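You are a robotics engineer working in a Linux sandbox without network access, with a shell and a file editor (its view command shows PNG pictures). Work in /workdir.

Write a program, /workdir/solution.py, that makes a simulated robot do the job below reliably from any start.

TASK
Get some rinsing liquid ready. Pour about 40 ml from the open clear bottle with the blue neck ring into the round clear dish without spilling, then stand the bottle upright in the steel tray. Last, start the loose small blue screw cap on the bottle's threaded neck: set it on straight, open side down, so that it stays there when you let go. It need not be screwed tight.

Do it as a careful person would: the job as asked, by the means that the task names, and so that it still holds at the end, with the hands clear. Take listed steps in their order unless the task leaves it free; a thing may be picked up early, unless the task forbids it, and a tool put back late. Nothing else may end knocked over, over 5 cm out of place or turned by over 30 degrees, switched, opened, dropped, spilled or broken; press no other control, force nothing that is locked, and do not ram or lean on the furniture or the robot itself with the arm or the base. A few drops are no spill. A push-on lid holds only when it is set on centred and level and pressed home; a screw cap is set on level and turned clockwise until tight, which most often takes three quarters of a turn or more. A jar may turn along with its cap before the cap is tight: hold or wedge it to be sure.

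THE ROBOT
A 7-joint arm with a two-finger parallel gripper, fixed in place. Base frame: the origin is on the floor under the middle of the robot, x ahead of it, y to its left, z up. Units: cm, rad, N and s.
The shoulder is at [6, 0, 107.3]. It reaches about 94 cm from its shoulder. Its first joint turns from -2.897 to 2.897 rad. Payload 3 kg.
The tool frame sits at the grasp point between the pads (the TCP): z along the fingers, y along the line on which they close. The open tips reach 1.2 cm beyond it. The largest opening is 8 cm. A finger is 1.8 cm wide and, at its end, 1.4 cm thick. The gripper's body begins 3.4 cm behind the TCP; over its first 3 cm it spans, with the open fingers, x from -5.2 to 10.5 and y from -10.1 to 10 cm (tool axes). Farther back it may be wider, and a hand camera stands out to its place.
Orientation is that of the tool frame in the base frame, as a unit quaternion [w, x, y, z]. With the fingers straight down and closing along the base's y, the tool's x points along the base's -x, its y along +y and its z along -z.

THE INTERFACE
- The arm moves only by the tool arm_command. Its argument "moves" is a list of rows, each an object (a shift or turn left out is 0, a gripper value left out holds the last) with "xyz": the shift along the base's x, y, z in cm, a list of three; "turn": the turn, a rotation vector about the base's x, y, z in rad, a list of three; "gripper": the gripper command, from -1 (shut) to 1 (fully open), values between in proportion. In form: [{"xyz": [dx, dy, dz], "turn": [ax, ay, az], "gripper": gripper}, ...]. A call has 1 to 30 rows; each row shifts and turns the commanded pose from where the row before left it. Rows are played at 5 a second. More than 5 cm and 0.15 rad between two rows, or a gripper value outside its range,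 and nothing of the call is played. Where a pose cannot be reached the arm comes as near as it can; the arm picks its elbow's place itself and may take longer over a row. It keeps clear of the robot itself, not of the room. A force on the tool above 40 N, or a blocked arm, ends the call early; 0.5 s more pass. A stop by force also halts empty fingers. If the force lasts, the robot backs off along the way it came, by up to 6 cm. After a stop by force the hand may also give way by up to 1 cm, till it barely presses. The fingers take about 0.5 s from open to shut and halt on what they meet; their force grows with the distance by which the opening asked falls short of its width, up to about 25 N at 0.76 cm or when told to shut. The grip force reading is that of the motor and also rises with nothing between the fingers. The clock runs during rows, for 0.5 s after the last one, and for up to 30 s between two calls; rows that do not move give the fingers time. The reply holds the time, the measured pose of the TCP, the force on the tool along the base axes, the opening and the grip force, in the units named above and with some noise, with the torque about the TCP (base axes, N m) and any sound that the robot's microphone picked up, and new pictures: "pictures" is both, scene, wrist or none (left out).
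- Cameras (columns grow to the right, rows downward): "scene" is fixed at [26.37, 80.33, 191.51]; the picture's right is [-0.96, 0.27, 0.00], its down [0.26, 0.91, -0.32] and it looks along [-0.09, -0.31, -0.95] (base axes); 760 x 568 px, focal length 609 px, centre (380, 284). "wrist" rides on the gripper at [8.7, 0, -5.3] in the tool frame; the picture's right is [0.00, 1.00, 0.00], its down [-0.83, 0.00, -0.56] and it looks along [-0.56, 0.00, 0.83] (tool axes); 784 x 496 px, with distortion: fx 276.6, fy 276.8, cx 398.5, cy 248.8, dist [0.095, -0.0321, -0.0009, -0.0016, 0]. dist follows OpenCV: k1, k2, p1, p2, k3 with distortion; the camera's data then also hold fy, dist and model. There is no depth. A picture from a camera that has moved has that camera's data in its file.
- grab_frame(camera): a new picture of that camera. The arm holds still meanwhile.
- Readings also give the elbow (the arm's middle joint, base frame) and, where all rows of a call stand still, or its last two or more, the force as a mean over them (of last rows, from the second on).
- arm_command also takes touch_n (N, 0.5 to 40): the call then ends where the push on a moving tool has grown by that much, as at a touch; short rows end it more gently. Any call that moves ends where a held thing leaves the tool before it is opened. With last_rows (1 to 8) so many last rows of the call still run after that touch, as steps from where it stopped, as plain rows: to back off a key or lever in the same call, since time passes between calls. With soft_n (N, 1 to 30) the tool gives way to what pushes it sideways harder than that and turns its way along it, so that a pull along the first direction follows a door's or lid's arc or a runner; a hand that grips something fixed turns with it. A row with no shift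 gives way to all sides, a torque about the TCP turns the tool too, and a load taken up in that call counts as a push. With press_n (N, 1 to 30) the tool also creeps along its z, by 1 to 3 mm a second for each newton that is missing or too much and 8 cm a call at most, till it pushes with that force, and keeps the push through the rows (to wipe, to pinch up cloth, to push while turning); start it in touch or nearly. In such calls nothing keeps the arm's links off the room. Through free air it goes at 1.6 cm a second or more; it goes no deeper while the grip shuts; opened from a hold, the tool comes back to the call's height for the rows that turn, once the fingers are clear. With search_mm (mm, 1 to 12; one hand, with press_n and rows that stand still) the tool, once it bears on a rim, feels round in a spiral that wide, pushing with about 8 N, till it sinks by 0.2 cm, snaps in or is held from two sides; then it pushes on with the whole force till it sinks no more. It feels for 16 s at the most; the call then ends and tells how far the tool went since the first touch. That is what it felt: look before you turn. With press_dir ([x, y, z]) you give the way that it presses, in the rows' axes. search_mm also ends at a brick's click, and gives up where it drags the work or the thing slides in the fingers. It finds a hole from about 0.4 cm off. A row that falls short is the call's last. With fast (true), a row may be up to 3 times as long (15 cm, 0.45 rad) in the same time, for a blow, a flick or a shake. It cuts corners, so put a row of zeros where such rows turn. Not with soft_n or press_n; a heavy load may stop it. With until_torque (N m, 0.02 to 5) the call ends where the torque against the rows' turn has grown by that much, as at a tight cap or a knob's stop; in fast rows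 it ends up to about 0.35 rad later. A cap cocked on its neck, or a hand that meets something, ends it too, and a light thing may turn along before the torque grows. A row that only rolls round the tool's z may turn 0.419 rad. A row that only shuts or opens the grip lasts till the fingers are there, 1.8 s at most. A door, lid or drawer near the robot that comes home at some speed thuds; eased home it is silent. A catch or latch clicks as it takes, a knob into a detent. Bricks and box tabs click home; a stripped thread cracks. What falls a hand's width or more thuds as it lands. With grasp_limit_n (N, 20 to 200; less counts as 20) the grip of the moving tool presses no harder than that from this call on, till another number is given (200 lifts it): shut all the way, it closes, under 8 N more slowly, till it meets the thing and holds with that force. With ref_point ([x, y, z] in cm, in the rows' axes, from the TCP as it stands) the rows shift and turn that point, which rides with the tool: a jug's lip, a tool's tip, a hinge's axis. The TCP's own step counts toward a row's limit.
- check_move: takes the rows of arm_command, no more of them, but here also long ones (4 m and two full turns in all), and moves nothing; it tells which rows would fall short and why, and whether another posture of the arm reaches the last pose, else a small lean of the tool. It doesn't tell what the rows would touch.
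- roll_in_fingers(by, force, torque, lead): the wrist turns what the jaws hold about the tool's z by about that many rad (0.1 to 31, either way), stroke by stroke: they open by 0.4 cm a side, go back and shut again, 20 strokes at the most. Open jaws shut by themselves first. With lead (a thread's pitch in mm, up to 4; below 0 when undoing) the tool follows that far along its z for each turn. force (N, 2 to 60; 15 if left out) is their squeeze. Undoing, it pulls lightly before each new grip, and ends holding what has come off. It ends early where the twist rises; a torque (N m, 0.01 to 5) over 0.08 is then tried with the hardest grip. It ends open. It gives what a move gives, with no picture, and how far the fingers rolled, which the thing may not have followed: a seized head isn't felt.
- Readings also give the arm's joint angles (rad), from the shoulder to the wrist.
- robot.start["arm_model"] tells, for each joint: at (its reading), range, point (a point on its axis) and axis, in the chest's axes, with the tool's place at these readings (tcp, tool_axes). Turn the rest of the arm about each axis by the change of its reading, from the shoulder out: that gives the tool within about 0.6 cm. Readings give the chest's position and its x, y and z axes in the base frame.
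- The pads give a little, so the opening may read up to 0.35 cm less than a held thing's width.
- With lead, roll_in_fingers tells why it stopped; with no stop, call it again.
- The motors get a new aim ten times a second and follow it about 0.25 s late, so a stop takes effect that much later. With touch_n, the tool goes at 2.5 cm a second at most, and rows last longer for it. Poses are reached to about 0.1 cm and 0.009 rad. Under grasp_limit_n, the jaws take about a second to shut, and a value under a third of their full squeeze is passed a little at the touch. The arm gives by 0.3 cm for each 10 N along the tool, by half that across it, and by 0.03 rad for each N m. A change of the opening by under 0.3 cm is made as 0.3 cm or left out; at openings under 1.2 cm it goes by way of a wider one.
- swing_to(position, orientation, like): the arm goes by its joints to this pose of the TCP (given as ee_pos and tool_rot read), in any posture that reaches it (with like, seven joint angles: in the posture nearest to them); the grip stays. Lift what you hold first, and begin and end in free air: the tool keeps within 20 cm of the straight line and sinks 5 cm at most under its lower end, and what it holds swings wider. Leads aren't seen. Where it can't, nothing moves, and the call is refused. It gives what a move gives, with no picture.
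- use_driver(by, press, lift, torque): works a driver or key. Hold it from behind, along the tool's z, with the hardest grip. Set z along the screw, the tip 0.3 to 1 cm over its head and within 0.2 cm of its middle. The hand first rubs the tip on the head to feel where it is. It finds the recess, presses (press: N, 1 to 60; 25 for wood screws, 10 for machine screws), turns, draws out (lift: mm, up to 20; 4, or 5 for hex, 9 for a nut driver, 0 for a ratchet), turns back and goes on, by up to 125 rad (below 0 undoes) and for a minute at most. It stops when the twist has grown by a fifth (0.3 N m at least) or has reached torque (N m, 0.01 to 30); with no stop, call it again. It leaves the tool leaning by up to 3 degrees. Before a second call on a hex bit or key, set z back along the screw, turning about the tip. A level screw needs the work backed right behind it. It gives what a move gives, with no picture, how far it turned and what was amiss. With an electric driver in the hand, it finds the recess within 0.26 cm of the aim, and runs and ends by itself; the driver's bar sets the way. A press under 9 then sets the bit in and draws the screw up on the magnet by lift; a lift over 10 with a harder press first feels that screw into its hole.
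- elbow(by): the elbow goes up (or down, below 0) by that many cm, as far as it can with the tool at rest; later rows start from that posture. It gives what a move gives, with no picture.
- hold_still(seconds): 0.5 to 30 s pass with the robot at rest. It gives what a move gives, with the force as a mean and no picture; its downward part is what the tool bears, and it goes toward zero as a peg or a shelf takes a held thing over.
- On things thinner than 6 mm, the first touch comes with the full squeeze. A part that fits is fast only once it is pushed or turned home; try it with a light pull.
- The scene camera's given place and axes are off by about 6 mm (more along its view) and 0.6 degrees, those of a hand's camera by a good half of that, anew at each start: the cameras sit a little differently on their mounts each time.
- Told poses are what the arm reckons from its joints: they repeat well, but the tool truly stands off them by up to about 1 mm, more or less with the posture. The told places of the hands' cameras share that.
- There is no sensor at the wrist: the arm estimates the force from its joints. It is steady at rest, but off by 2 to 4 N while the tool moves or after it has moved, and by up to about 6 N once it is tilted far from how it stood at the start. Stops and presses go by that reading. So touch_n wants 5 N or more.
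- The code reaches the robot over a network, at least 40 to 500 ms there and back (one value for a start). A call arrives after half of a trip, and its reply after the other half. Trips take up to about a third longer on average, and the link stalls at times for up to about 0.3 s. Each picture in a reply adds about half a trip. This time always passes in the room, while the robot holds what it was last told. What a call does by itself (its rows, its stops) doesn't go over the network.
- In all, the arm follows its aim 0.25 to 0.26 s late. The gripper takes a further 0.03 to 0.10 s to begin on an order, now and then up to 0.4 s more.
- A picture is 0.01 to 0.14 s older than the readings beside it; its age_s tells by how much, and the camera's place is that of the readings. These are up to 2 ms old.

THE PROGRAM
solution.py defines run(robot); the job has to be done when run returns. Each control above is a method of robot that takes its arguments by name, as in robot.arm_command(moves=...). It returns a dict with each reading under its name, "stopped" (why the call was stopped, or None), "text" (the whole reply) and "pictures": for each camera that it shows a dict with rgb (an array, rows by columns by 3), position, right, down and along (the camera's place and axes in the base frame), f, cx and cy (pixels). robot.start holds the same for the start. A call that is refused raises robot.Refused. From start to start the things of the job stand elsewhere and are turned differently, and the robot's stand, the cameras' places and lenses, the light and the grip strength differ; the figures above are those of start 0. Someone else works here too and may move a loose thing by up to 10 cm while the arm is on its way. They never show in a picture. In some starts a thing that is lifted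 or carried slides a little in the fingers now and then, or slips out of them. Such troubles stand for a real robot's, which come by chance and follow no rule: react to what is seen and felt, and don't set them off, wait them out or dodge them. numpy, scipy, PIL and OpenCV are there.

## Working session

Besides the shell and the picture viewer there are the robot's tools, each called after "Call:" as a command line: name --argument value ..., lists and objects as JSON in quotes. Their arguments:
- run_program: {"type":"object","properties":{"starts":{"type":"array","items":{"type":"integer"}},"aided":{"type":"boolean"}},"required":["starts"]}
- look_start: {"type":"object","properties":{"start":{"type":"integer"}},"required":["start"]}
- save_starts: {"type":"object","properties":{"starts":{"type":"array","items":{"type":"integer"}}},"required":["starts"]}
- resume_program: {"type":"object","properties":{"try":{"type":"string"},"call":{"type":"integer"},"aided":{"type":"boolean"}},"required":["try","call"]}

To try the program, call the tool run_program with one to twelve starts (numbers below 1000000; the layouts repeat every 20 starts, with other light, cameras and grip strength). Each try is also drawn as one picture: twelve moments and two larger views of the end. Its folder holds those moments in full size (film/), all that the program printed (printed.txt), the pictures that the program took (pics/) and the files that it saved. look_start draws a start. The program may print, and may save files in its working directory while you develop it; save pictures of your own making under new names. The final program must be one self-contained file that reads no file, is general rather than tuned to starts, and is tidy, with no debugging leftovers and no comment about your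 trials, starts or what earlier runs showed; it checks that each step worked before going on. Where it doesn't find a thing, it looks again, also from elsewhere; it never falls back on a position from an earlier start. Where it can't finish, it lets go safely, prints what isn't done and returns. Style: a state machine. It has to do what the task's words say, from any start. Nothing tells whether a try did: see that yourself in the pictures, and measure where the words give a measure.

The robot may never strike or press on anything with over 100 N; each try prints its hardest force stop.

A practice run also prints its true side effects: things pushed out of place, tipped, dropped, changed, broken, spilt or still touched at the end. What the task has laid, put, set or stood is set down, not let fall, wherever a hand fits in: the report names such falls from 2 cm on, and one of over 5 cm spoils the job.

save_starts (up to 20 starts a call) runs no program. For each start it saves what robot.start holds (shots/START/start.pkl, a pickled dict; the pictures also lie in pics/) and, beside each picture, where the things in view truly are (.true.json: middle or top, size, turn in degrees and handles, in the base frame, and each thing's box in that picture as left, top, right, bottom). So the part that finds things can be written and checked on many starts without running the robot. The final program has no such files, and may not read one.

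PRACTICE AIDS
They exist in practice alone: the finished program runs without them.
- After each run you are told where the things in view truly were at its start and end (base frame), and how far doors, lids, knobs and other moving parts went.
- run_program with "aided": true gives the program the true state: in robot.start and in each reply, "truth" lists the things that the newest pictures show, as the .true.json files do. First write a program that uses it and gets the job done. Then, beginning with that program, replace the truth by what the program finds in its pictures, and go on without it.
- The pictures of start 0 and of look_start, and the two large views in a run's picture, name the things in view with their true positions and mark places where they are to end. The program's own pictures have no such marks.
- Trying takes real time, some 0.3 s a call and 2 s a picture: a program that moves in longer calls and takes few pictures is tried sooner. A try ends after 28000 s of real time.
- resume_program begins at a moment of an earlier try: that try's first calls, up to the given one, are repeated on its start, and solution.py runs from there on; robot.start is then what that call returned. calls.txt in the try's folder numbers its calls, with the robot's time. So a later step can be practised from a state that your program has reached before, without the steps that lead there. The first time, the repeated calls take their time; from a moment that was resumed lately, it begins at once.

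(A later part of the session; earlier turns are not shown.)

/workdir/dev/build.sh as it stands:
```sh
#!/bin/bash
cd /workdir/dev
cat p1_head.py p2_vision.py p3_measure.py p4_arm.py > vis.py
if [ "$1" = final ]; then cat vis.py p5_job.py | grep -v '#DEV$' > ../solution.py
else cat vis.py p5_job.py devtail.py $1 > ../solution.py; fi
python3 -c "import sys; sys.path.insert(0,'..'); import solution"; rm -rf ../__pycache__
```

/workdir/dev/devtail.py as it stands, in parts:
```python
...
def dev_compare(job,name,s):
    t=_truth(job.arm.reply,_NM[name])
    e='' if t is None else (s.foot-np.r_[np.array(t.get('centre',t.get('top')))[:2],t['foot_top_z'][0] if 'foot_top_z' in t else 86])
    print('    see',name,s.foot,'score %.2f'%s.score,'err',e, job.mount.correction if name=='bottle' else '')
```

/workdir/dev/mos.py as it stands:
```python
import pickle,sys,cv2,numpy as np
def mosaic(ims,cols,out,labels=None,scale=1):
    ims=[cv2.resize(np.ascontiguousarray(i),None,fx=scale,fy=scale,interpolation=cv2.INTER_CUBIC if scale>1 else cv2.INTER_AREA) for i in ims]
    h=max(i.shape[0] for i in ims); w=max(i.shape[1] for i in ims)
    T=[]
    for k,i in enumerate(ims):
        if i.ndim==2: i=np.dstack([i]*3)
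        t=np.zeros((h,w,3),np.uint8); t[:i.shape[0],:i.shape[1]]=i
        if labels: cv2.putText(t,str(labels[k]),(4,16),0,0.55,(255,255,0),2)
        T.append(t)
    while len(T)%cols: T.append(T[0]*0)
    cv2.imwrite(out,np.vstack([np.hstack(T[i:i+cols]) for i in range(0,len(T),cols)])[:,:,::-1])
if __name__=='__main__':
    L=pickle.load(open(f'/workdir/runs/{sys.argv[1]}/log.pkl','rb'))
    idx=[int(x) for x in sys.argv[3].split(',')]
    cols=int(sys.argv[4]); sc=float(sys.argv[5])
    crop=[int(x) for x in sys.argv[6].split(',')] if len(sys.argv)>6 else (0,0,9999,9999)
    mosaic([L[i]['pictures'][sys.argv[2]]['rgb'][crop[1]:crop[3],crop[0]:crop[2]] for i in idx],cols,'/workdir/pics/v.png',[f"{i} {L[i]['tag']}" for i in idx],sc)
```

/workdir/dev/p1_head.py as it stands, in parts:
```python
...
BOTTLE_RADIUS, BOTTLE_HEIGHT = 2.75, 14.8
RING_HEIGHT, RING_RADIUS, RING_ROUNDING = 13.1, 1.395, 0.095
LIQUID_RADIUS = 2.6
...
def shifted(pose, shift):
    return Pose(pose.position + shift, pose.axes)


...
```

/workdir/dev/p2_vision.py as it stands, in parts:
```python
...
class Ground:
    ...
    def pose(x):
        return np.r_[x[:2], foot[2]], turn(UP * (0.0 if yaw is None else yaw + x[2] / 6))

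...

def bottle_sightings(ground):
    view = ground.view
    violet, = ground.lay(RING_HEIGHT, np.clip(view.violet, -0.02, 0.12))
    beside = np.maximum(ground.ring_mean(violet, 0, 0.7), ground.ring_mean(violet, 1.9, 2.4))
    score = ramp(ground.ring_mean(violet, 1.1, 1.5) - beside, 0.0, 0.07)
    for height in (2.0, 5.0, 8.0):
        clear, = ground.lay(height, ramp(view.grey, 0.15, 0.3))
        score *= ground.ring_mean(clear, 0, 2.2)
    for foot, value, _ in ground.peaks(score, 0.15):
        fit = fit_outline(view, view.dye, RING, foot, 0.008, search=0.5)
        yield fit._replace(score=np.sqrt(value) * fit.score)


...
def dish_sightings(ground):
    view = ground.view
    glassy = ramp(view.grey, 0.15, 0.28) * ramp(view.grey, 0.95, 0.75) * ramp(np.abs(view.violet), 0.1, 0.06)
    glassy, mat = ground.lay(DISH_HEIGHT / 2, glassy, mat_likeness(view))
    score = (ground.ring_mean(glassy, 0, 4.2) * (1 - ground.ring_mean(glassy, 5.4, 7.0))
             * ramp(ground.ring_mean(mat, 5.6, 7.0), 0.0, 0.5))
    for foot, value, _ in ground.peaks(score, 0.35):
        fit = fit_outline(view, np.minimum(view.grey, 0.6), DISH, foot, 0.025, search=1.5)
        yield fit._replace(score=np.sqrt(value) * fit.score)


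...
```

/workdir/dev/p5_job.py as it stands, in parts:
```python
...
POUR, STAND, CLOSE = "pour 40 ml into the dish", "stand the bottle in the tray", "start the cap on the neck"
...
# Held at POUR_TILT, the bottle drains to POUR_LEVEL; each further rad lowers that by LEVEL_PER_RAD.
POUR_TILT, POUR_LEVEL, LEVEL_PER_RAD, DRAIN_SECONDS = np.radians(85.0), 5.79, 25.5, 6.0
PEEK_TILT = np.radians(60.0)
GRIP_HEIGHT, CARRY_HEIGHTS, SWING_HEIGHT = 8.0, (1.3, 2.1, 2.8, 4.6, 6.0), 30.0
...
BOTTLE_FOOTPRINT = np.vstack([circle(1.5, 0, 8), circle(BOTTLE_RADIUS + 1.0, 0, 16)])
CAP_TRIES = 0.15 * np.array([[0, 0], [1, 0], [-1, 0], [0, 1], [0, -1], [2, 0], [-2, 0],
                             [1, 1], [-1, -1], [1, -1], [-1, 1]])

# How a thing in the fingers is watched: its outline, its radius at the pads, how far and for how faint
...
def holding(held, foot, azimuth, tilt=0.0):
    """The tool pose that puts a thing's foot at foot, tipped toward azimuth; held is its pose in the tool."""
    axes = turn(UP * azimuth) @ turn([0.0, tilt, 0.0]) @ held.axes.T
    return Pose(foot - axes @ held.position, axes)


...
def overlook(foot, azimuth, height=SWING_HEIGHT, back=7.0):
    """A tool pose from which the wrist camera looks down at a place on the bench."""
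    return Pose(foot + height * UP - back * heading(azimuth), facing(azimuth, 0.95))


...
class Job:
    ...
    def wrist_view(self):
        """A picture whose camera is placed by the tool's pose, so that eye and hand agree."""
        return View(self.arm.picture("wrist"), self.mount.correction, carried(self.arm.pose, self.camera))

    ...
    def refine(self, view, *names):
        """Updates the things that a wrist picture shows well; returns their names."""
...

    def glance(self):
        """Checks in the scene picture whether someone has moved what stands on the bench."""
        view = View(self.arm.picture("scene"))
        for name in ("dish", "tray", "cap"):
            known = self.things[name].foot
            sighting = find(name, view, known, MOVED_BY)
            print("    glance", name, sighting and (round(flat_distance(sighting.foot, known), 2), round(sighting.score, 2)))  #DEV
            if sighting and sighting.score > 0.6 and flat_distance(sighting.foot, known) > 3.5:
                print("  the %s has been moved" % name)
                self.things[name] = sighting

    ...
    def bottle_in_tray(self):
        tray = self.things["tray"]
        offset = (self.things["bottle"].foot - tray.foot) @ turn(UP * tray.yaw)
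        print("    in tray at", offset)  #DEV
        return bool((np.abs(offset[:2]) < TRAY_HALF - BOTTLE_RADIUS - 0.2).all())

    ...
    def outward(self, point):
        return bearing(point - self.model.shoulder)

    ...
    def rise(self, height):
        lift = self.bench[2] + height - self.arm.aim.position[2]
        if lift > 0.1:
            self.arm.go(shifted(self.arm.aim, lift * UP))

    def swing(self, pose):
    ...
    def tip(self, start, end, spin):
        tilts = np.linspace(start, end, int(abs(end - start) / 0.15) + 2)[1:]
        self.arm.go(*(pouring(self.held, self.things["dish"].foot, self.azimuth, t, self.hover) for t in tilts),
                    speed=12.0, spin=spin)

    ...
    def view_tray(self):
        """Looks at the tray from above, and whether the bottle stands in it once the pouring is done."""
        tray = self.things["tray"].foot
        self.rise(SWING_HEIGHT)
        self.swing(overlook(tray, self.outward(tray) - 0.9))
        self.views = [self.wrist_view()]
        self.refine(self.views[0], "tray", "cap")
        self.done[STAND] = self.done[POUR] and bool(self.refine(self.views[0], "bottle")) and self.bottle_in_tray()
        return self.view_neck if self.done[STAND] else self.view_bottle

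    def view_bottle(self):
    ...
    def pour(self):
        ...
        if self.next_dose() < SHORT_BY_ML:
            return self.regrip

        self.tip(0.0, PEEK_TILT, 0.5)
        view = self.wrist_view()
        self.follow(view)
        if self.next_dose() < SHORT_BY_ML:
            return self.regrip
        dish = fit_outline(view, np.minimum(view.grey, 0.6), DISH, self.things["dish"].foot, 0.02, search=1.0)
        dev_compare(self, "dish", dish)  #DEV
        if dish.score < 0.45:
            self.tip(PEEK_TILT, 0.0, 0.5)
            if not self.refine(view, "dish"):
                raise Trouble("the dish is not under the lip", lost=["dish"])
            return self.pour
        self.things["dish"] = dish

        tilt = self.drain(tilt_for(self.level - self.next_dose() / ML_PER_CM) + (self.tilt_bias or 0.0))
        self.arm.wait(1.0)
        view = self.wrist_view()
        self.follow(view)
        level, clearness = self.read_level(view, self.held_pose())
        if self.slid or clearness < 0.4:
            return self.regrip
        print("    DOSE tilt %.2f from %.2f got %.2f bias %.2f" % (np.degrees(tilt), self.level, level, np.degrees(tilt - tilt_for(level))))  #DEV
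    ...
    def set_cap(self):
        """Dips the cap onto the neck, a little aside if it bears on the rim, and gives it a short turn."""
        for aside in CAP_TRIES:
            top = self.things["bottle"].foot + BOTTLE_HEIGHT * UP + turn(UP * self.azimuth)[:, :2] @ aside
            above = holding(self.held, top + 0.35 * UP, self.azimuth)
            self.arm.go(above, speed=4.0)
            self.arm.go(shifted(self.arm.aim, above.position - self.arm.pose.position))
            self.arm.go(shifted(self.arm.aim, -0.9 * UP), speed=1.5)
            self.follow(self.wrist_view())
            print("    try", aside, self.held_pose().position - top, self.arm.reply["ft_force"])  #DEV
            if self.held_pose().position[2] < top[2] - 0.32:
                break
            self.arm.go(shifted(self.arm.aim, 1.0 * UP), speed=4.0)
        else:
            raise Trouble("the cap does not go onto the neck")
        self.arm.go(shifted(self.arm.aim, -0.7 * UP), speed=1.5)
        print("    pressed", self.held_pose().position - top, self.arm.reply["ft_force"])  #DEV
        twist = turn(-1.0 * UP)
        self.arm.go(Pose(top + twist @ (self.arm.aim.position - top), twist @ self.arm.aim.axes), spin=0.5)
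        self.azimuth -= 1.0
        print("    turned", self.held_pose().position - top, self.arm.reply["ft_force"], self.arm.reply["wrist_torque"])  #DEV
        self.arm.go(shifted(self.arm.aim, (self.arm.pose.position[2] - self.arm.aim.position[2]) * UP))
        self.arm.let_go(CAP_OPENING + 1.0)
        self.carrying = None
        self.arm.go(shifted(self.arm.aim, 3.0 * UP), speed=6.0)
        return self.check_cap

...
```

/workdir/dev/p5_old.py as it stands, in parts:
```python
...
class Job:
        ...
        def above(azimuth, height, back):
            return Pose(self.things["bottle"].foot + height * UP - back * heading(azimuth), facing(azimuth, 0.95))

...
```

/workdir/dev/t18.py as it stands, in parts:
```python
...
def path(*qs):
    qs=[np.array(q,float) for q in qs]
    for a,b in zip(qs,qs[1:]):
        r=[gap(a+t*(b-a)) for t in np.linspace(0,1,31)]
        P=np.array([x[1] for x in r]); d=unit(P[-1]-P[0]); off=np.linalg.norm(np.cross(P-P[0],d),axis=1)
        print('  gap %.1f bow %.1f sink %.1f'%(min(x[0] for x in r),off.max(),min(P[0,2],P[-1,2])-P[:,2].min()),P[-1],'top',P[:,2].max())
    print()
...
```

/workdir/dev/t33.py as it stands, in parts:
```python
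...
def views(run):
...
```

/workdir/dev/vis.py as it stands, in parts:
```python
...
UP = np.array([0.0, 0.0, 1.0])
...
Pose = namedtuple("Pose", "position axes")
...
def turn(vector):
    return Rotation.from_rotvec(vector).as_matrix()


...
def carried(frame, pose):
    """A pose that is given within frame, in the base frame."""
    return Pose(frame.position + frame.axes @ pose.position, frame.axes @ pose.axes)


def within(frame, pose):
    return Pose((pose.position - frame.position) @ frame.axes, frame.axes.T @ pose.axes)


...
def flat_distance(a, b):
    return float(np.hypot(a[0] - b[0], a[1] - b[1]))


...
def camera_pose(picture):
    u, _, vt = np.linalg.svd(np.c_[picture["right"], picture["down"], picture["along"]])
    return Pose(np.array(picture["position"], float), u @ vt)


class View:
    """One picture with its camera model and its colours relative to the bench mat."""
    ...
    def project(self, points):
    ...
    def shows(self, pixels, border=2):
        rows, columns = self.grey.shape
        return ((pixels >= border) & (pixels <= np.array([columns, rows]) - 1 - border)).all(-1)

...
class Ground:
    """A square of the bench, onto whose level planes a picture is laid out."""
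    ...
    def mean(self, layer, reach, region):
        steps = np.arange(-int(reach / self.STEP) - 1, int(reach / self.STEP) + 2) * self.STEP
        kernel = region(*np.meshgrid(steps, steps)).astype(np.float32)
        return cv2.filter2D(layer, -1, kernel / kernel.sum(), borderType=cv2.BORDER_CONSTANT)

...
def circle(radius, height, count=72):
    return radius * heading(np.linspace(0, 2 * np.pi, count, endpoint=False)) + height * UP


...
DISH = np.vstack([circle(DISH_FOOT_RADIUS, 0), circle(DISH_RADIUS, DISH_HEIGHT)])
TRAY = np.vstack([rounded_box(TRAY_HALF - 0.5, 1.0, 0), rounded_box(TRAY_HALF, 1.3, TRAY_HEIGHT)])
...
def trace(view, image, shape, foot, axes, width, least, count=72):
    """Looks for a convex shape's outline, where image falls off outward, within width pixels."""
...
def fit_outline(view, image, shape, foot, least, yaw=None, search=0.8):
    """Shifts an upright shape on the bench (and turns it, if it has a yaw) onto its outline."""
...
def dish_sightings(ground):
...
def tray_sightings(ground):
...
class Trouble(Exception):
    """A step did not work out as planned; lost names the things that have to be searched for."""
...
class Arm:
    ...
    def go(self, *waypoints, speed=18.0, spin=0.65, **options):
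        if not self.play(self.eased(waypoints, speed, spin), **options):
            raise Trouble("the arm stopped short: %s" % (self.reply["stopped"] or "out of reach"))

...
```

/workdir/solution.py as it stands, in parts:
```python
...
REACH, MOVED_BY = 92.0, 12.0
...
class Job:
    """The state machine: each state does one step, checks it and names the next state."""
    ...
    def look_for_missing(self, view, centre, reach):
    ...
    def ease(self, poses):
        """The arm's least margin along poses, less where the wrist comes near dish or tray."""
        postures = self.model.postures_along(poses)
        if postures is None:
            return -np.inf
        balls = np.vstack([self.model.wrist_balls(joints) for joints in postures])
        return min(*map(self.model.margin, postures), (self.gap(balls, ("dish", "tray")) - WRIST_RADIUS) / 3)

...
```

```bash
cd /workdir/dev; cat > t42.py <<'E'
import pickle,sys,glob,os,numpy as np
from vis import *
np.set_printoptions(precision=2,suppress=True,linewidth=190)
def wrists(run):
    L=pickle.load(open('/workdir/runs/'+run+'/log.pkl','rb')); start=L[0]; w,x,y,z=start['tool_rot']
    cam=within(Pose(np.array(start['ee_pos']),Rotation.from_quat([x,y,z,w]).as_matrix()),camera_pose(start['pictures']['wrist']))
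    true=next((np.array(t['centre']) for l in L[::-1] for t in l.get('truth',[]) if t['name']=='rinsing dish'),None)
    for i,l in enumerate(L):
        if 'state' in l and 'wrist' in l['pictures']:
            st=l['state']; yield i,st,View(l['pictures']['wrist'],st['mount'],carried(Pose(*st['tool']),cam)),np.r_[true[:2],86.0]
if __name__=='__main__':
  for run in sys.argv[1:]:
    for i,st,v,true in wrists(run):
        if st['tag'] in('view_bottle','view_tray','search') and i<20:
            rim=v.project(true+DISH)
            print(run,i,'inview %.2f dist %.0f'%(v.shows(rim).mean(),np.linalg.norm(true-v.position)),[(round(flat_distance(s.foot,true),2),round(float(s.score),2)) for s in dish_sightings(Ground(v,true,20))], 'outline %.2f'%fit_outline(v,np.minimum(v.grey,0.6),DISH,true,0.025,search=1.0).score)
E
python3 t42.py 027_start28 020_start8 020_start15 027_start32 027_start25 020_start17
```

```text
027_start28 5 inview 0.46 dist 62 [(17.01, 0.0), (3.81, 0.0)] outline 0.24
027_start28 8 inview 0.92 dist 49 [(0.69, 0.35), (2.79, 0.0), (5.06, 0.0), (4.0, 0.0)] outline 0.38
027_start28 10 inview 0.76 dist 36 [(0.8, 0.31), (4.83, 0.0), (4.1, 0.0)] outline 0.35
027_start28 12 inview 1.00 dist 37 [(0.35, 0.38), (0.3, 0.17), (5.94, 0.0), (4.06, 0.0)] outline 0.50
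020_start8 4 inview 0.44 dist 60 [(17.16, 0.0), (2.91, 0.0)] outline 0.00
020_start8 7 inview 1.00 dist 48 [(0.55, 0.42), (2.69, 0.0), (5.15, 0.0), (3.72, 0.0)] outline 0.44
020_start8 9 inview 0.80 dist 36 [(0.92, 0.37), (4.3, 0.0), (4.13, 0.0)] outline 0.39
020_start8 11 inview 1.00 dist 37 [(0.96, 0.43), (0.96, 0.43), (6.89, 0.0), (4.3, 0.0)] outline 0.54
020_start15 4 inview 0.15 dist 66 [] outline 0.00
020_start15 7 inview 0.48 dist 56 [(2.33, 0.0), (4.52, 0.0), (6.06, 0.0)] outline 0.32
020_start15 9 inview 0.13 dist 46 [] outline 0.00
020_start15 11 inview 0.61 dist 46 [(0.96, 0.36), (4.24, 0.0)] outline 0.39
027_start32 4 inview 0.00 dist 74 [] outline 0.00
027_start32 7 inview 0.08 dist 55 [] outline 0.00
027_start32 9 inview 0.00 dist 44 [] outline 0.00
027_start32 11 inview 0.51 dist 44 [(0.86, 0.29), (4.81, 0.0), (5.66, 0.0)] outline 0.32
027_start25 5 inview 0.00 dist 66 [] outline 0.00
027_start25 8 inview 0.80 dist 50 [(0.19, 0.38), (4.88, 0.0), (3.88, 0.0), (4.62, 0.0)] outline 0.40
027_start25 10 inview 0.19 dist 39 [] outline 0.24
027_start25 12 inview 0.81 dist 40 [(0.37, 0.36), (4.22, 0.0), (4.1, 0.0), (4.03, 0.0)] outline 0.40
020_start17 4 inview 0.23 dist 64 [] outline 0.18
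020_start17 7 inview 0.56 dist 53 [(1.12, 0.26)] outline 0.29
020_start17 9 inview 0.12 dist 42 [] outline 0.00
020_start17 11 inview 0.49 dist 43 [(1.05, 0.25), (5.44, 0.0)] outline 0.33
```

```bash
cd /workdir/dev; cat > t43.py <<'E'
from t42 import *
P=[p for p in pickle.load(open('peeks.pkl','rb'))][::2]
W=[]
for r in sorted(glob.glob('/workdir/runs/02[07]*')):
    for i,st,v,true in wrists(r.split('/')[-1]):
        if i<20 and st['tag'] in('view_bottle','view_tray') and v.shows(v.project(true+DISH)).mean()>0.9 and np.linalg.norm(true-v.position)<52: W.append((r[-7:],i,st,v,true))
print(len(P),len(W))
for name,S in (('peek',P),('over',W)):
  for cap in (0.6,0.35):
    for least in (0.025,0.016,0.01,0.006):
        out=[]
        for run,i,st,v,true in S:
            true=np.r_[true[:2],86.0]; img=np.minimum(v.grey,cap)
            ms=[fit_outline(v,img,DISH,true+[0.6,0.4,0]+d,least,search=1.0) for d in np.vstack([np.zeros(3),circle(1.6,0,6)])]
            out.append((max([s.score for s in ms if flat_distance(s.foot,true)<=0.6],default=0),max([s.score for s in ms if flat_distance(s.foot,true)>0.8],default=0),flat_distance(max(ms,key=lambda s:s.score).foot,true)))
        o=np.array(out); print(name,cap,least,'right',np.sort(o[:,0])[:6],'wrong',np.sort(o[:,1])[-4:],'err',np.sort(o[:,2])[-3:])
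E
time python3 t43.py
```

```text
36 49
peek 0.6 0.025 right [0.6  0.6  0.64 0.67 0.67 0.68] wrong [0.29 0.29 0.33 0.33] err [0.17 0.18 0.19]
peek 0.6 0.016 right [0.6  0.61 0.65 0.67 0.68 0.69] wrong [0.33 0.36 0.36 0.37] err [0.17 0.18 0.19]
peek 0.6 0.01 right [0.6  0.61 0.67 0.67 0.68 0.69] wrong [0.39 0.39 0.4  0.42] err [0.17 0.18 0.19]
peek 0.6 0.006 right [0.6  0.61 0.67 0.67 0.68 0.69] wrong [0.46 0.46 0.47 0.53] err [0.17 0.18 0.19]
peek 0.35 0.025 right [0.47 0.56 0.57 0.58 0.6  0.6 ] wrong [0.24 0.24 0.29 0.33] err [0.2  0.2  0.21]
peek 0.35 0.016 right [0.49 0.57 0.57 0.58 0.6  0.61] wrong [0.25 0.26 0.29 0.36] err [0.2  0.2  0.21]
peek 0.35 0.01 right [0.49 0.57 0.58 0.6  0.6  0.61] wrong [0.32 0.32 0.35 0.39] err [0.2  0.2  0.21]
peek 0.35 0.006 right [0.49 0.57 0.58 0.6  0.6  0.61] wrong [0.39 0.39 0.4  0.53] err [0.2  0.2  0.21]
over 0.6 0.025 right [0. 0. 0. 0. 0. 0.] wrong [0.69 0.69 0.74 0.75] err [1.2  1.35 1.72]
over 0.6 0.016 right [0. 0. 0. 0. 0. 0.] wrong [0.69 0.69 0.74 0.76] err [1.2  1.35 1.72]
over 0.6 0.01 right [0. 0. 0. 0. 0. 0.] wrong [0.69 0.69 0.74 0.75] err [1.2  1.35 1.7 ]
over 0.6 0.006 right [0. 0. 0. 0. 0. 0.] wrong [0.69 0.69 0.74 0.75] err [1.2  1.35 1.72]
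over 0.35 0.025 right [0. 0. 0. 0. 0. 0.] wrong [0.61 0.64 0.69 0.69] err [1.22 1.39 1.71]
over 0.35 0.016 right [0. 0. 0. 0. 0. 0.] wrong [0.61 0.65 0.69 0.72] err [1.19 1.37 1.71]
over 0.35 0.01 right [0. 0. 0. 0. 0. 0.] wrong [0.61 0.64 0.69 0.75] err [1.19 1.38 1.7 ]
over 0.35 0.006 right [0. 0. 0. 0. 0. 0.] wrong [0.61 0.64 0.65 0.74] err [1.19 1.38 1.7 ]
real	2m19.889s
user	2m15.761s
sys	0m2.998s
```

```bash
cd /workdir/dev; cat > t44.py <<'E'
from t42 import *
from mos import mosaic
T=[]
for a in sys.argv[1:]:
    run,idx=a.split(':'); L=pickle.load(open('/workdir/runs/'+run+'/log.pkl','rb'))
    for i,st,v,true in wrists(run):
        if str(i) in idx.split(','):
            img=np.minimum(v.grey,0.6); s=fit_outline(v,img,DISH,true,0.02,search=1.0)
            e=trace(v,img,DISH,s.foot,np.eye(3),2.5,0.02); c=v.project(true+2*UP).astype(int); R=100; x0,y0=max(c[0]-R,0),max(c[1]-R,0)
            for im in (np.asarray(L[i]['pictures']['wrist']['rgb']),np.dstack([np.clip(v.grey*300+60,0,255).astype(np.uint8)]*3)):
                t=cv2.resize(im[y0:y0+2*R,x0:x0+2*R],None,fx=2.3,fy=2.3,interpolation=cv2.INTER_CUBIC)
                for q in e.pixels: cv2.circle(t,tuple(int(k) for k in (q-[x0,y0]+0.5)*2.3),1,(255,0,0),-1)
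                for q in v.project(s.foot+DISH[::3]): cv2.circle(t,tuple(int(k) for k in (q-[x0,y0]+0.5)*2.3),1,(0,255,0),-1)
                T.append(t)
mosaic(T,4,'/workdir/pics/v.png')
E
python3 t44.py 027_start28:8,12,30 020_start8:11
```

```text
(no output)
```

View /workdir/pics/v.png

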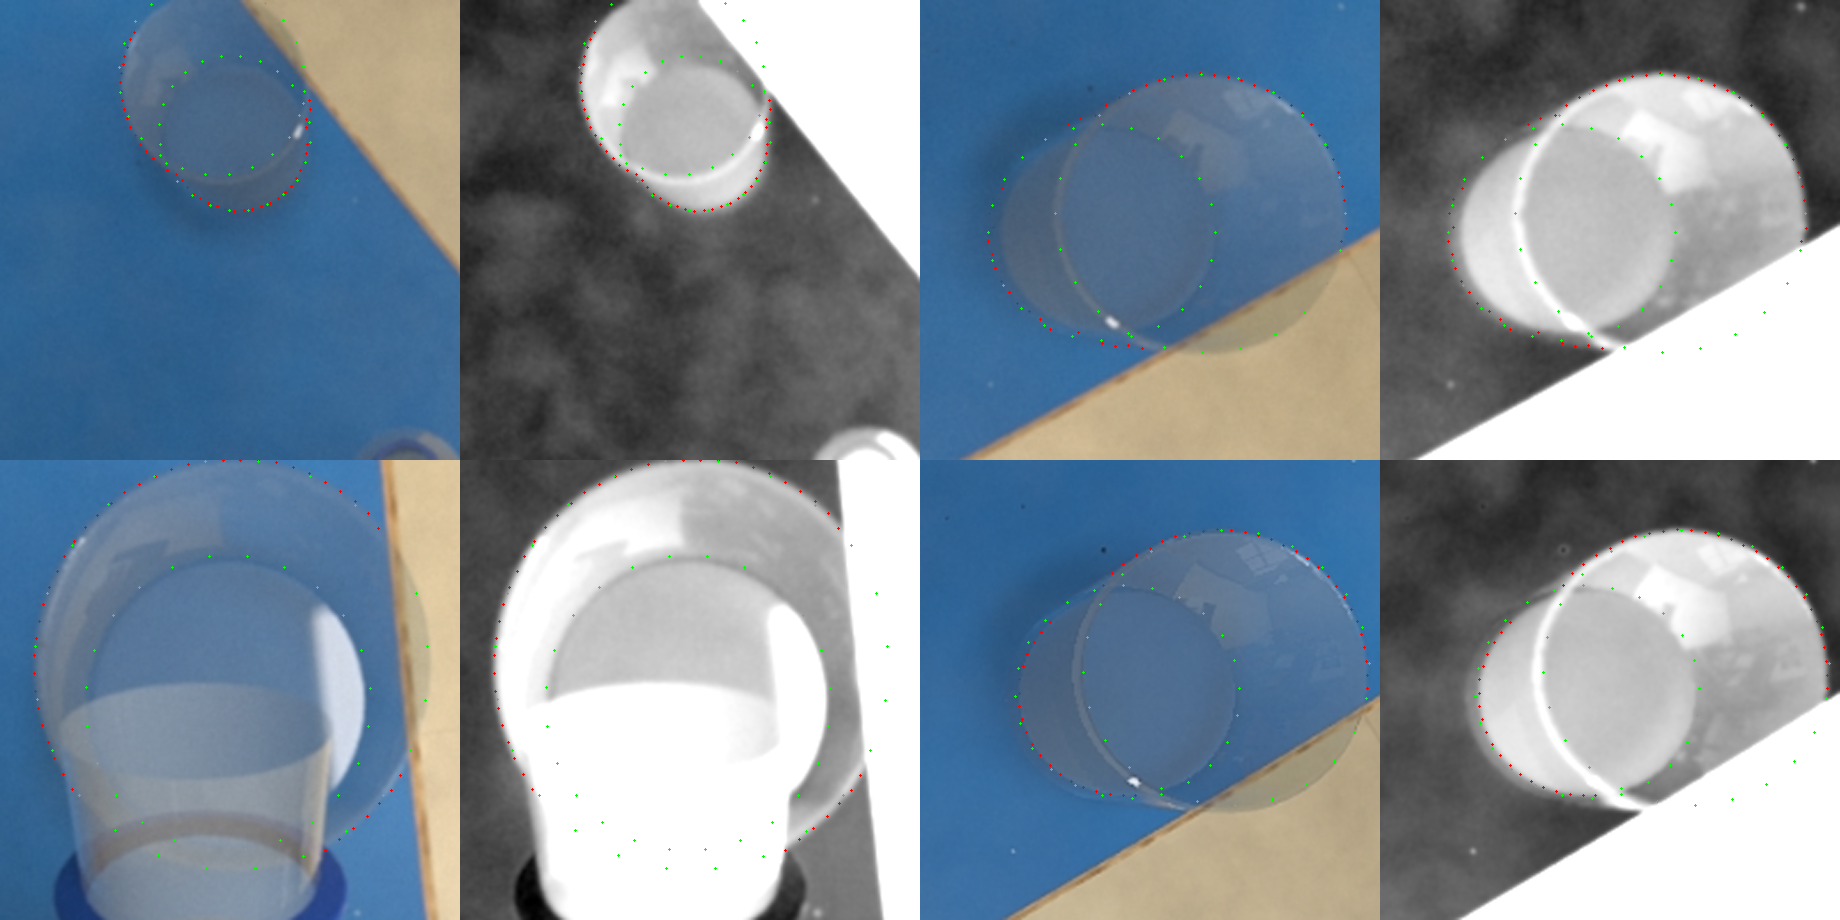

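```bash
cd /workdir/runs; for r in 01[0-9]* 020* 027*; do [ -f $r/full.txt ] && awk -v r=$r '/ s: /{st=$3; t=$1} /has slid|slipped|not in the fingers/{sub(/^ +/,""); gsub(/the |has |trouble: |in the fingers| by| cm/,""); o=o" ["t" "st": "$0"]"} END{if(o) print r o}' $r/full.txt; done | cut -c1-420
```

```text
012_start2 [28 pour: bottle slid 0.08] [80 pour: bottle slid 0.05] [144 pour: bottle slid 0.04]
012_start5 [30 pour: bottle slid 0.05] [42 regrip: bottle slid 0.07] [121 pour: bottle slid 0.09] [125 regrip: bottle slid 0.06] [175 pour: bottle slid 0.11] [204 stand_bottle: bottle slid 0.26] [204 stand_bottle: bottle slid 0.56]
019_start0 [52 pour: bottle is not  as it was] [58 recover: bottle is not  as it was] [98 pour: bottle slid 0.09]
019_start12 [35 pour: bottle slid 2.84] [35 pour: bottle slid down ] [79 pour: bottle slid 0.04] [224 pour: bottle slid 0.04] [347 view_neck: cap slid 0.27] [347 view_neck: cap slid 0.11]
019_start14 [26 pour: bottle slid 1.39] [26 pour: bottle slid 0.15] [26 pour: bottle slid 0.13] [111 stand_bottle: bottle slid 0.04]
019_start16 [72 pour: bottle slid 0.05]
019_start4 [210 grasp_cap: cap is not  as it was]
019_start6 [29 pour: bottle slid 0.05] [104 pour: bottle slid 2.61] [104 pour: bottle slid down ] [140 pour: bottle slid 2.56] [140 pour: bottle slid down ]
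019_start7 [28 pour: bottle slid 0.25] [124 pour: bottle slid 0.04] [181 pour: bottle slid 0.08] [232 pour: bottle slid 0.21] [281 pour: bottle slid 2.50] [281 pour: bottle slid down ] [317 pour: bottle slid 0.04]
020_start12 [38 pour: bottle slid 0.61] [38 pour: bottle slid 0.28] [236 pour: bottle slid 0.12] [312 stand_bottle: bottle slid 1.71] [312 stand_bottle: bottle slipped down ]
020_start35 [50 pour: bottle slid 0.08] [124 pour: bottle slid 0.50]
020_start7 [121 bring_cap: cap slid 0.28]
027_start25 [84 stand_bottle: bottle slid 0.31] [140 bring_cap: cap slid 0.29]
027_start29 [36 pour: bottle slid 0.25] [217 bring_cap: cap slid 0.08]
```

```bash
cd /workdir/dev; cp p5_job.py p5_v3.py; python3 - <<'E'
p=open('p1_head.py').read()
p=p.replace("RING_ROUNDING = 13.1,","RING_ROUNDING = 13.13,")
open('p1_head.py','w').write(p)
p=open('p5_job.py').read()
def rep(a,b):
    global p
    assert p.count(a)==1,a
    p=p.replace(a,b)
rep("np.radians(85.0), 5.79,","np.radians(85.0), 5.82,")
rep('''CAP_TRIES = 0.15 * np.array([[0, 0], [1, 0], [-1, 0], [0, 1], [0, -1], [2, 0], [-2, 0],
                             [1, 1], [-1, -1], [1, -1], [-1, 1]])
''','''# Where the cap is tried on the neck, nearest first; the fingers centre it better across than along.
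CAP_TRIES = sorted((0.1 * np.array([i + j % 2 / 2, 0.87 * j]) for i in range(3, -4, -1) for j in range(-2, 3)),
                   key=lambda aside: np.hypot(aside[0], 1.5 * aside[1]))[:19]
''')
rep('''            above = holding(self.held, top + 0.35 * UP, self.azimuth)
            self.arm.go(above, speed=4.0)
            self.arm.go(shifted(self.arm.aim, above.position - self.arm.pose.position))
            self.arm.go(shifted(self.arm.aim, -0.9 * UP), speed=1.5)
''','''            self.arm.go(holding(self.held, top + 0.3 * UP, self.azimuth), speed=4.0)
            self.arm.go(shifted(self.arm.aim, -0.8 * UP), speed=1.5)
''')
rep("top[2] - 0.32:","top[2] - 0.28:")
rep('''            self.arm.go(shifted(self.arm.aim, 1.0 * UP), speed=4.0)
        else:''','''            self.arm.go(shifted(self.arm.aim, 0.9 * UP), speed=4.0)
        else:''')
rep("self.arm.go(shifted(self.arm.aim, -0.7 * UP), speed=1.5)","self.arm.go(shifted(self.arm.aim, -0.72 * UP), speed=1.5)")
rep('''        dish = fit_outline(view, np.minimum(view.grey, 0.6), DISH, self.things["dish"].foot, 0.02, search=1.0)
        dev_compare(self, "dish", dish)  #DEV
        if dish.score < 0.45:
            self.tip(PEEK_TILT, 0.0, 0.5)
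            if not self.refine(view, "dish"):
                raise Trouble("the dish is not under the lip", lost=["dish"])
            return self.pour
        self.things["dish"] = dish
''','''        dish = fit_dish(view, self.things["dish"].foot)
        dev_compare(self, "dish", dish)  #DEV
        if dish.score < 0.45:
            raise Trouble("the dish is not under the lip", lost=["dish"])
        self.things["dish"] = dish
''')
rep('''        tray = self.things["tray"].foot
        self.rise(SWING_HEIGHT)
        self.swing(overlook(tray, self.outward(tray) - 0.9))
        self.views = [self.wrist_view()]
        self.refine(self.views[0], "tray", "cap")
        self.done[STAND] = self.done[POUR] and bool(self.refine(self.views[0], "bottle")) and self.bottle_in_tray()
        return self.view_neck if self.done[STAND] else self.view_bottle
''','''        self.views = [self.look_down_at("tray")]
        self.refine(self.views[0], "cap")
        if not self.done[POUR]:
            return self.view_dish
        self.done[STAND] = bool(self.refine(self.views[0], "bottle")) and self.bottle_in_tray()
        return self.view_neck if self.done[STAND] else self.view_bottle

    def view_dish(self):
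        self.views.append(self.look_down_at("dish"))
        return self.view_bottle
''')
rep('''    def glance(self):''','''    def look_down_at(self, name):
        """Goes above a thing and looks at it, from other sides too if need be; returns the view."""
        self.rise(SWING_HEIGHT)
        foot = self.things[name].foot
        for aside in (-0.9, -0.2, 0.5):
            self.swing(overlook(foot, self.outward(foot) + aside))
            view = self.wrist_view()
            if self.refine(view, name):
                return view
        raise Trouble("the %s is not in view" % name, lost=[name])

    def glance(self):''')
open('p5_job.py','w').write(p)
p=open('p2_vision.py').read()
rep('''def bottle_sightings(ground):''','''def fit_dish(view, foot):
    """The dish near foot; its faint, doubled edges call for several first guesses."""
    fits = (fit_outline(view, np.minimum(view.grey, 0.6), DISH, foot + aside, 0.02, search=1.0)
            for aside in np.vstack([np.zeros(3), circle(1.6, 0, 6)]))
    return max(fits, key=lambda fit: fit.score)


def bottle_sightings(ground):''')
rep("fit = fit_outline(view, np.minimum(view.grey, 0.6), DISH, foot, 0.025, search=1.5)","fit = fit_dish(view, foot)")
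open('p2_vision.py','w').write(p)
E
./build.sh; cat t32.py; cat t19.py | head -30
```

```text
import pickle,json,numpy as np
from vis import *
NM={'bottle':'alcohol bottle','cap':'lid','dish':'rinsing dish','tray':'steel parts tray'}
E={k:[] for k in NM}
for k in range(60):
    st=pickle.load(open(f'../shots/{k}/start.pkl','rb'))
    T={t['name']:np.array(t.get('centre',t.get('top'))) for t in json.load(open(f'../shots/{k}/pics/000_scene.true.json'))['things']}
    v=View(st['pictures']['scene'])
    for n in NM:
        s=find(n,v,np.array([6,0,86.]),92)
        if s is None or NM[n] not in T: print(k,n,s,NM[n] in T); continue
        E[n].append((flat_distance(s.foot,T[NM[n]]),s.score))
for n in NM: e=np.array(E[n]); print(n,np.sort(e[:,0])[-5:].round(2),np.sort(e[:,1])[:5].round(2))
import pickle,sys,numpy as np,io,contextlib,time
sys.path.insert(0,'..')
from solution import *
np.set_printoptions(precision=2,suppress=True,linewidth=170)
class R:
    class Refused(Exception): pass
    def __init__(s,st): s.start=st
    def grab_frame(s,camera): return {'pictures':s.start['pictures']}
for k in range(20):
    st=pickle.load(open(f'../shots/{k}/start.pkl','rb'))
    j=Job(R(st))
    with contextlib.redirect_stdout(io.StringIO()):
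        j.look_for_missing(View(st['pictures']['scene']),j.bench,REACH)
        if len(j.things)<4: print(k,'missing',file=sys.stderr); continue
        side=j.plan_side()
        b=j.things['bottle'].foot; t=j.place_in_tray(); d=j.things['dish'].foot
        P=[j.plan_grip(side,b),j.plan_pour(side),j.plan_grip(side,t)]
        j.things['bottle']=Sighting(t,None,1)
        az,pitch=j.plan_cap()
        fk=[round(min(j.model.wrist_balls(q)[:,2].min() for q in j.model.postures_along(entry(p,a)))-92,1) for (m,a),p in ((P[0],b),(P[2],t))]
    print(k,j.model.behind_mast(j.arm.joints),side,b[:2],d[:2],t[:2],j.things['cap'].foot[:2],[(round(float(m),2),int(np.degrees(a-j.outward(p)))) for (m,a),p in zip(P,(b,d,t))],int(np.degrees(az-j.outward(j.things['cap'].foot))),int(np.degrees(pitch)),fk)
print([k for k in range(60) if (lambda st:Kinematics(st).behind_mast(np.array(st['joint angles'])))(pickle.load(open(f'../shots/{k}/start.pkl','rb')))])
```

```bash
cd /workdir/dev; python3 t32.py; cd ../runs; for r in 019* 020* 027*; do awk '/ s: /{if(st=="view_tray"&&!seen) printf "MISS(%s %s) ", FILENAME, t; st=$3; t=$1; seen=0} st=="view_tray"&&/see tray/{seen=1; gsub(/.*score /,""); if ($1<0.85) printf "%s ", $1}' $r/full.txt; done; cd ../dev; cat > t45.py <<'E'
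import pickle,sys,numpy as np,io,contextlib
sys.path.insert(0,'..')
from solution import *
class R:
    def __init__(s,st): s.start=st
for k in range(20):
    st=pickle.load(open(f'../shots/{k}/start.pkl','rb')); j=Job(R(st))
    with contextlib.redirect_stdout(io.StringIO()): j.look_for_missing(View(st['pictures']['scene']),j.bench,REACH)
    print(k,[[round(float(j.ease([overlook(j.things[n].foot,j.outward(j.things[n].foot)+a)])),2) for a in (-0.9,-0.2,0.5)] for n in ('dish','tray') if n in j.things])
E
python3 t45.py
```

```text
bottle [1.95 2.01 2.18 2.23 2.56] [0.8  0.82 0.83 0.83 0.84]
cap [1.98 2.03 2.44 2.71 2.89] [1. 1. 1. 1. 1.]
dish [2.22 2.33 2.46 2.54 2.78] [0.66 0.67 0.72 0.73 0.73]
tray [1.98 1.98 2.52 2.81 2.87] [0.54 0.67 0.7  0.71 0.74]
MISS(020_start13/full.txt 0) 0.74 0.78 MISS(027_start26/full.txt 0) 0.57 0.75 MISS(027_start31/full.txt 0) MISS(027_start33/full.txt 0) 0 [[0.87, 0.94, -inf], [0.62, 0.81, -inf]]
1 [[0.9, 0.94, -inf], [0.92, 0.76, -inf]]
2 [[1.07, 0.75, -inf], [1.03, 0.94, -inf]]
3 [[1.23, 0.88, -inf], [0.65, 0.36, -inf]]
4 [[0.95, 0.94, -inf], [0.69, 0.92, -inf]]
5 [[0.63, 0.93, -inf], [0.66, 0.79, -inf]]
6 [[0.91, 0.94, -inf], [0.98, 0.66, -inf]]
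7 [[1.07, 0.94, -inf], [0.99, 0.95, -inf]]
8 [[1.2, 0.86, -inf], [0.79, 0.55, -inf]]
9 [[1.05, 0.73, -inf], [1.07, 0.74, -inf]]
10 [[0.89, 0.94, -inf], [0.66, 0.64, -inf]]
11 [[1.03, 0.71, -inf], [0.63, 0.88, -inf]]
12 [[0.42, 0.93, -inf], [0.64, 0.87, -inf]]
13 [[1.01, 0.94, -inf], [0.82, 0.81, -inf]]
14 [[1.17, 0.84, -inf], [0.83, 0.52, -inf]]
15 [[0.83, 0.94, -inf], [0.75, 0.95, -inf]]
16 [[0.3, 0.93, -inf], [0.38, 0.39, -inf]]
17 [[1.19, 0.95, -inf], [0.62, 0.64, -inf]]
18 [[0.85, 0.94, -inf], [0.66, 0.65, -inf]]
19 [[1.23, 0.89, -inf], [0.67, 0.38, -inf]]
```

```bash
cd /workdir/dev; sed -i 's/for aside in (-0.9, -0.2, 0.5):/for aside in (-0.9, -0.2, -0.55):/' p5_job.py; cat > t46.py <<'E'
from t42 import *
from mos import mosaic
T=[]
for run in ('020_start13','027_start26','027_start31','027_start33'):
    L=pickle.load(open('/workdir/runs/'+run+'/log.pkl','rb'))
    for i,st,v,_ in wrists(run):
        if st['tag']=='view_tray':
            k=st['things']['tray']; print(run,i,k,[(s.foot,round(s.yaw,2),round(s.score,2)) for s in tray_sightings(Ground(v,k[0],20))])
            img=np.minimum(v.grey,1.0); s=fit_outline(v,img,TRAY,k[0],0.06,k[1],search=1.5); print('   direct',s)
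            c=v.project(k[0]).astype(int); R=95; x0,y0=max(c[0]-R,0),max(c[1]-R,0)
            for im in (np.asarray(L[i]['pictures']['wrist']['rgb']),np.dstack([np.clip(v.grey*150+30,0,255).astype(np.uint8)]*3)):
                t=cv2.resize(im[y0:y0+2*R,x0:x0+2*R],None,fx=2.3,fy=2.3,interpolation=cv2.INTER_CUBIC)
                for q in v.project(s.foot+TRAY[32:]@turn(UP*s.yaw).T): cv2.circle(t,tuple(int(k) for k in (q-[x0,y0]+0.5)*2.3),1,(0,255,0),-1)
                T.append(t)
            break
mosaic(T,4,'/workdir/pics/v.png')
E
python3 t46.py
```

```text
020_start13 4 (array([ 7.98, 66.63, 86.  ]), np.float64(-0.04325517675286778), np.float64(0.9901105513643589)) [(array([ 9.14, 67.05, 86.  ]), np.float64(-0.03), np.float64(0.48)), (array([ 7.86, 67.09, 86.  ]), np.float64(-0.03), np.float64(0.14)), (array([10.75, 67.01, 86.  ]), np.float64(-0.04), np.float64(0.09))]
   direct Sighting(foot=array([ 9.14, 67.05, 86.  ]), yaw=np.float64(-0.03238236036973631), score=np.float64(0.5138888888888888))
027_start26 3 (array([39.11, 52.02, 86.  ]), np.float64(2.3562741970052588), np.float64(0.9967302869077334)) [(array([39.53, 52.61, 86.  ]), np.float64(2.35), np.float64(0.05)), (array([39.99, 52.15, 86.  ]), np.float64(2.35), np.float64(0.06)), (array([38.68, 53.43, 86.  ]), np.float64(2.36), np.float64(0.07)), (array([26.18, 39.47, 86.  ]), np.float64(2.36), np.float64(0.15))]
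   direct Sighting(foot=array([39.53, 52.61, 86.  ]), yaw=np.float64(2.35379422982476), score=np.float64(0.06944444444444445))
027_start31 4 (array([ 1.03, 69.17, 86.  ]), np.float64(1.636009726120318), np.float64(0.9943738862324537)) [(array([ 0.56, 69.68, 86.  ]), np.float64(1.63), np.float64(0.32)), (array([ 0.47, 70.96, 86.  ]), np.float64(1.63), np.float64(0.16)), (array([ 0.69, 67.87, 86.  ]), np.float64(1.63), np.float64(0.14)), (array([-5.32, 51.87, 86.  ]), np.float64(-0.0), np.float64(0.14))]
   direct Sighting(foot=array([ 0.56, 69.68, 86.  ]), yaw=np.float64(1.6332381261190023), score=np.float64(0.25))
027_start33 4 (array([ 9.58, 67.37, 86.  ]), np.float64(-0.04569380586538824), np.float64(0.8555312591080653)) [(array([ 9.57, 66.59, 86.  ]), np.float64(-0.03), np.float64(0.11)), (array([ 8.38, 66.64, 86.  ]), np.float64(-0.03), np.float64(0.04)), (array([10.95, 66.54, 86.  ]), np.float64(-0.04), np.float64(0.07))]
   direct Sighting(foot=array([ 9.57, 66.59, 86.  ]), yaw=np.float64(-0.03434790237772784), score=np.float64(0.06944444444444445))
```

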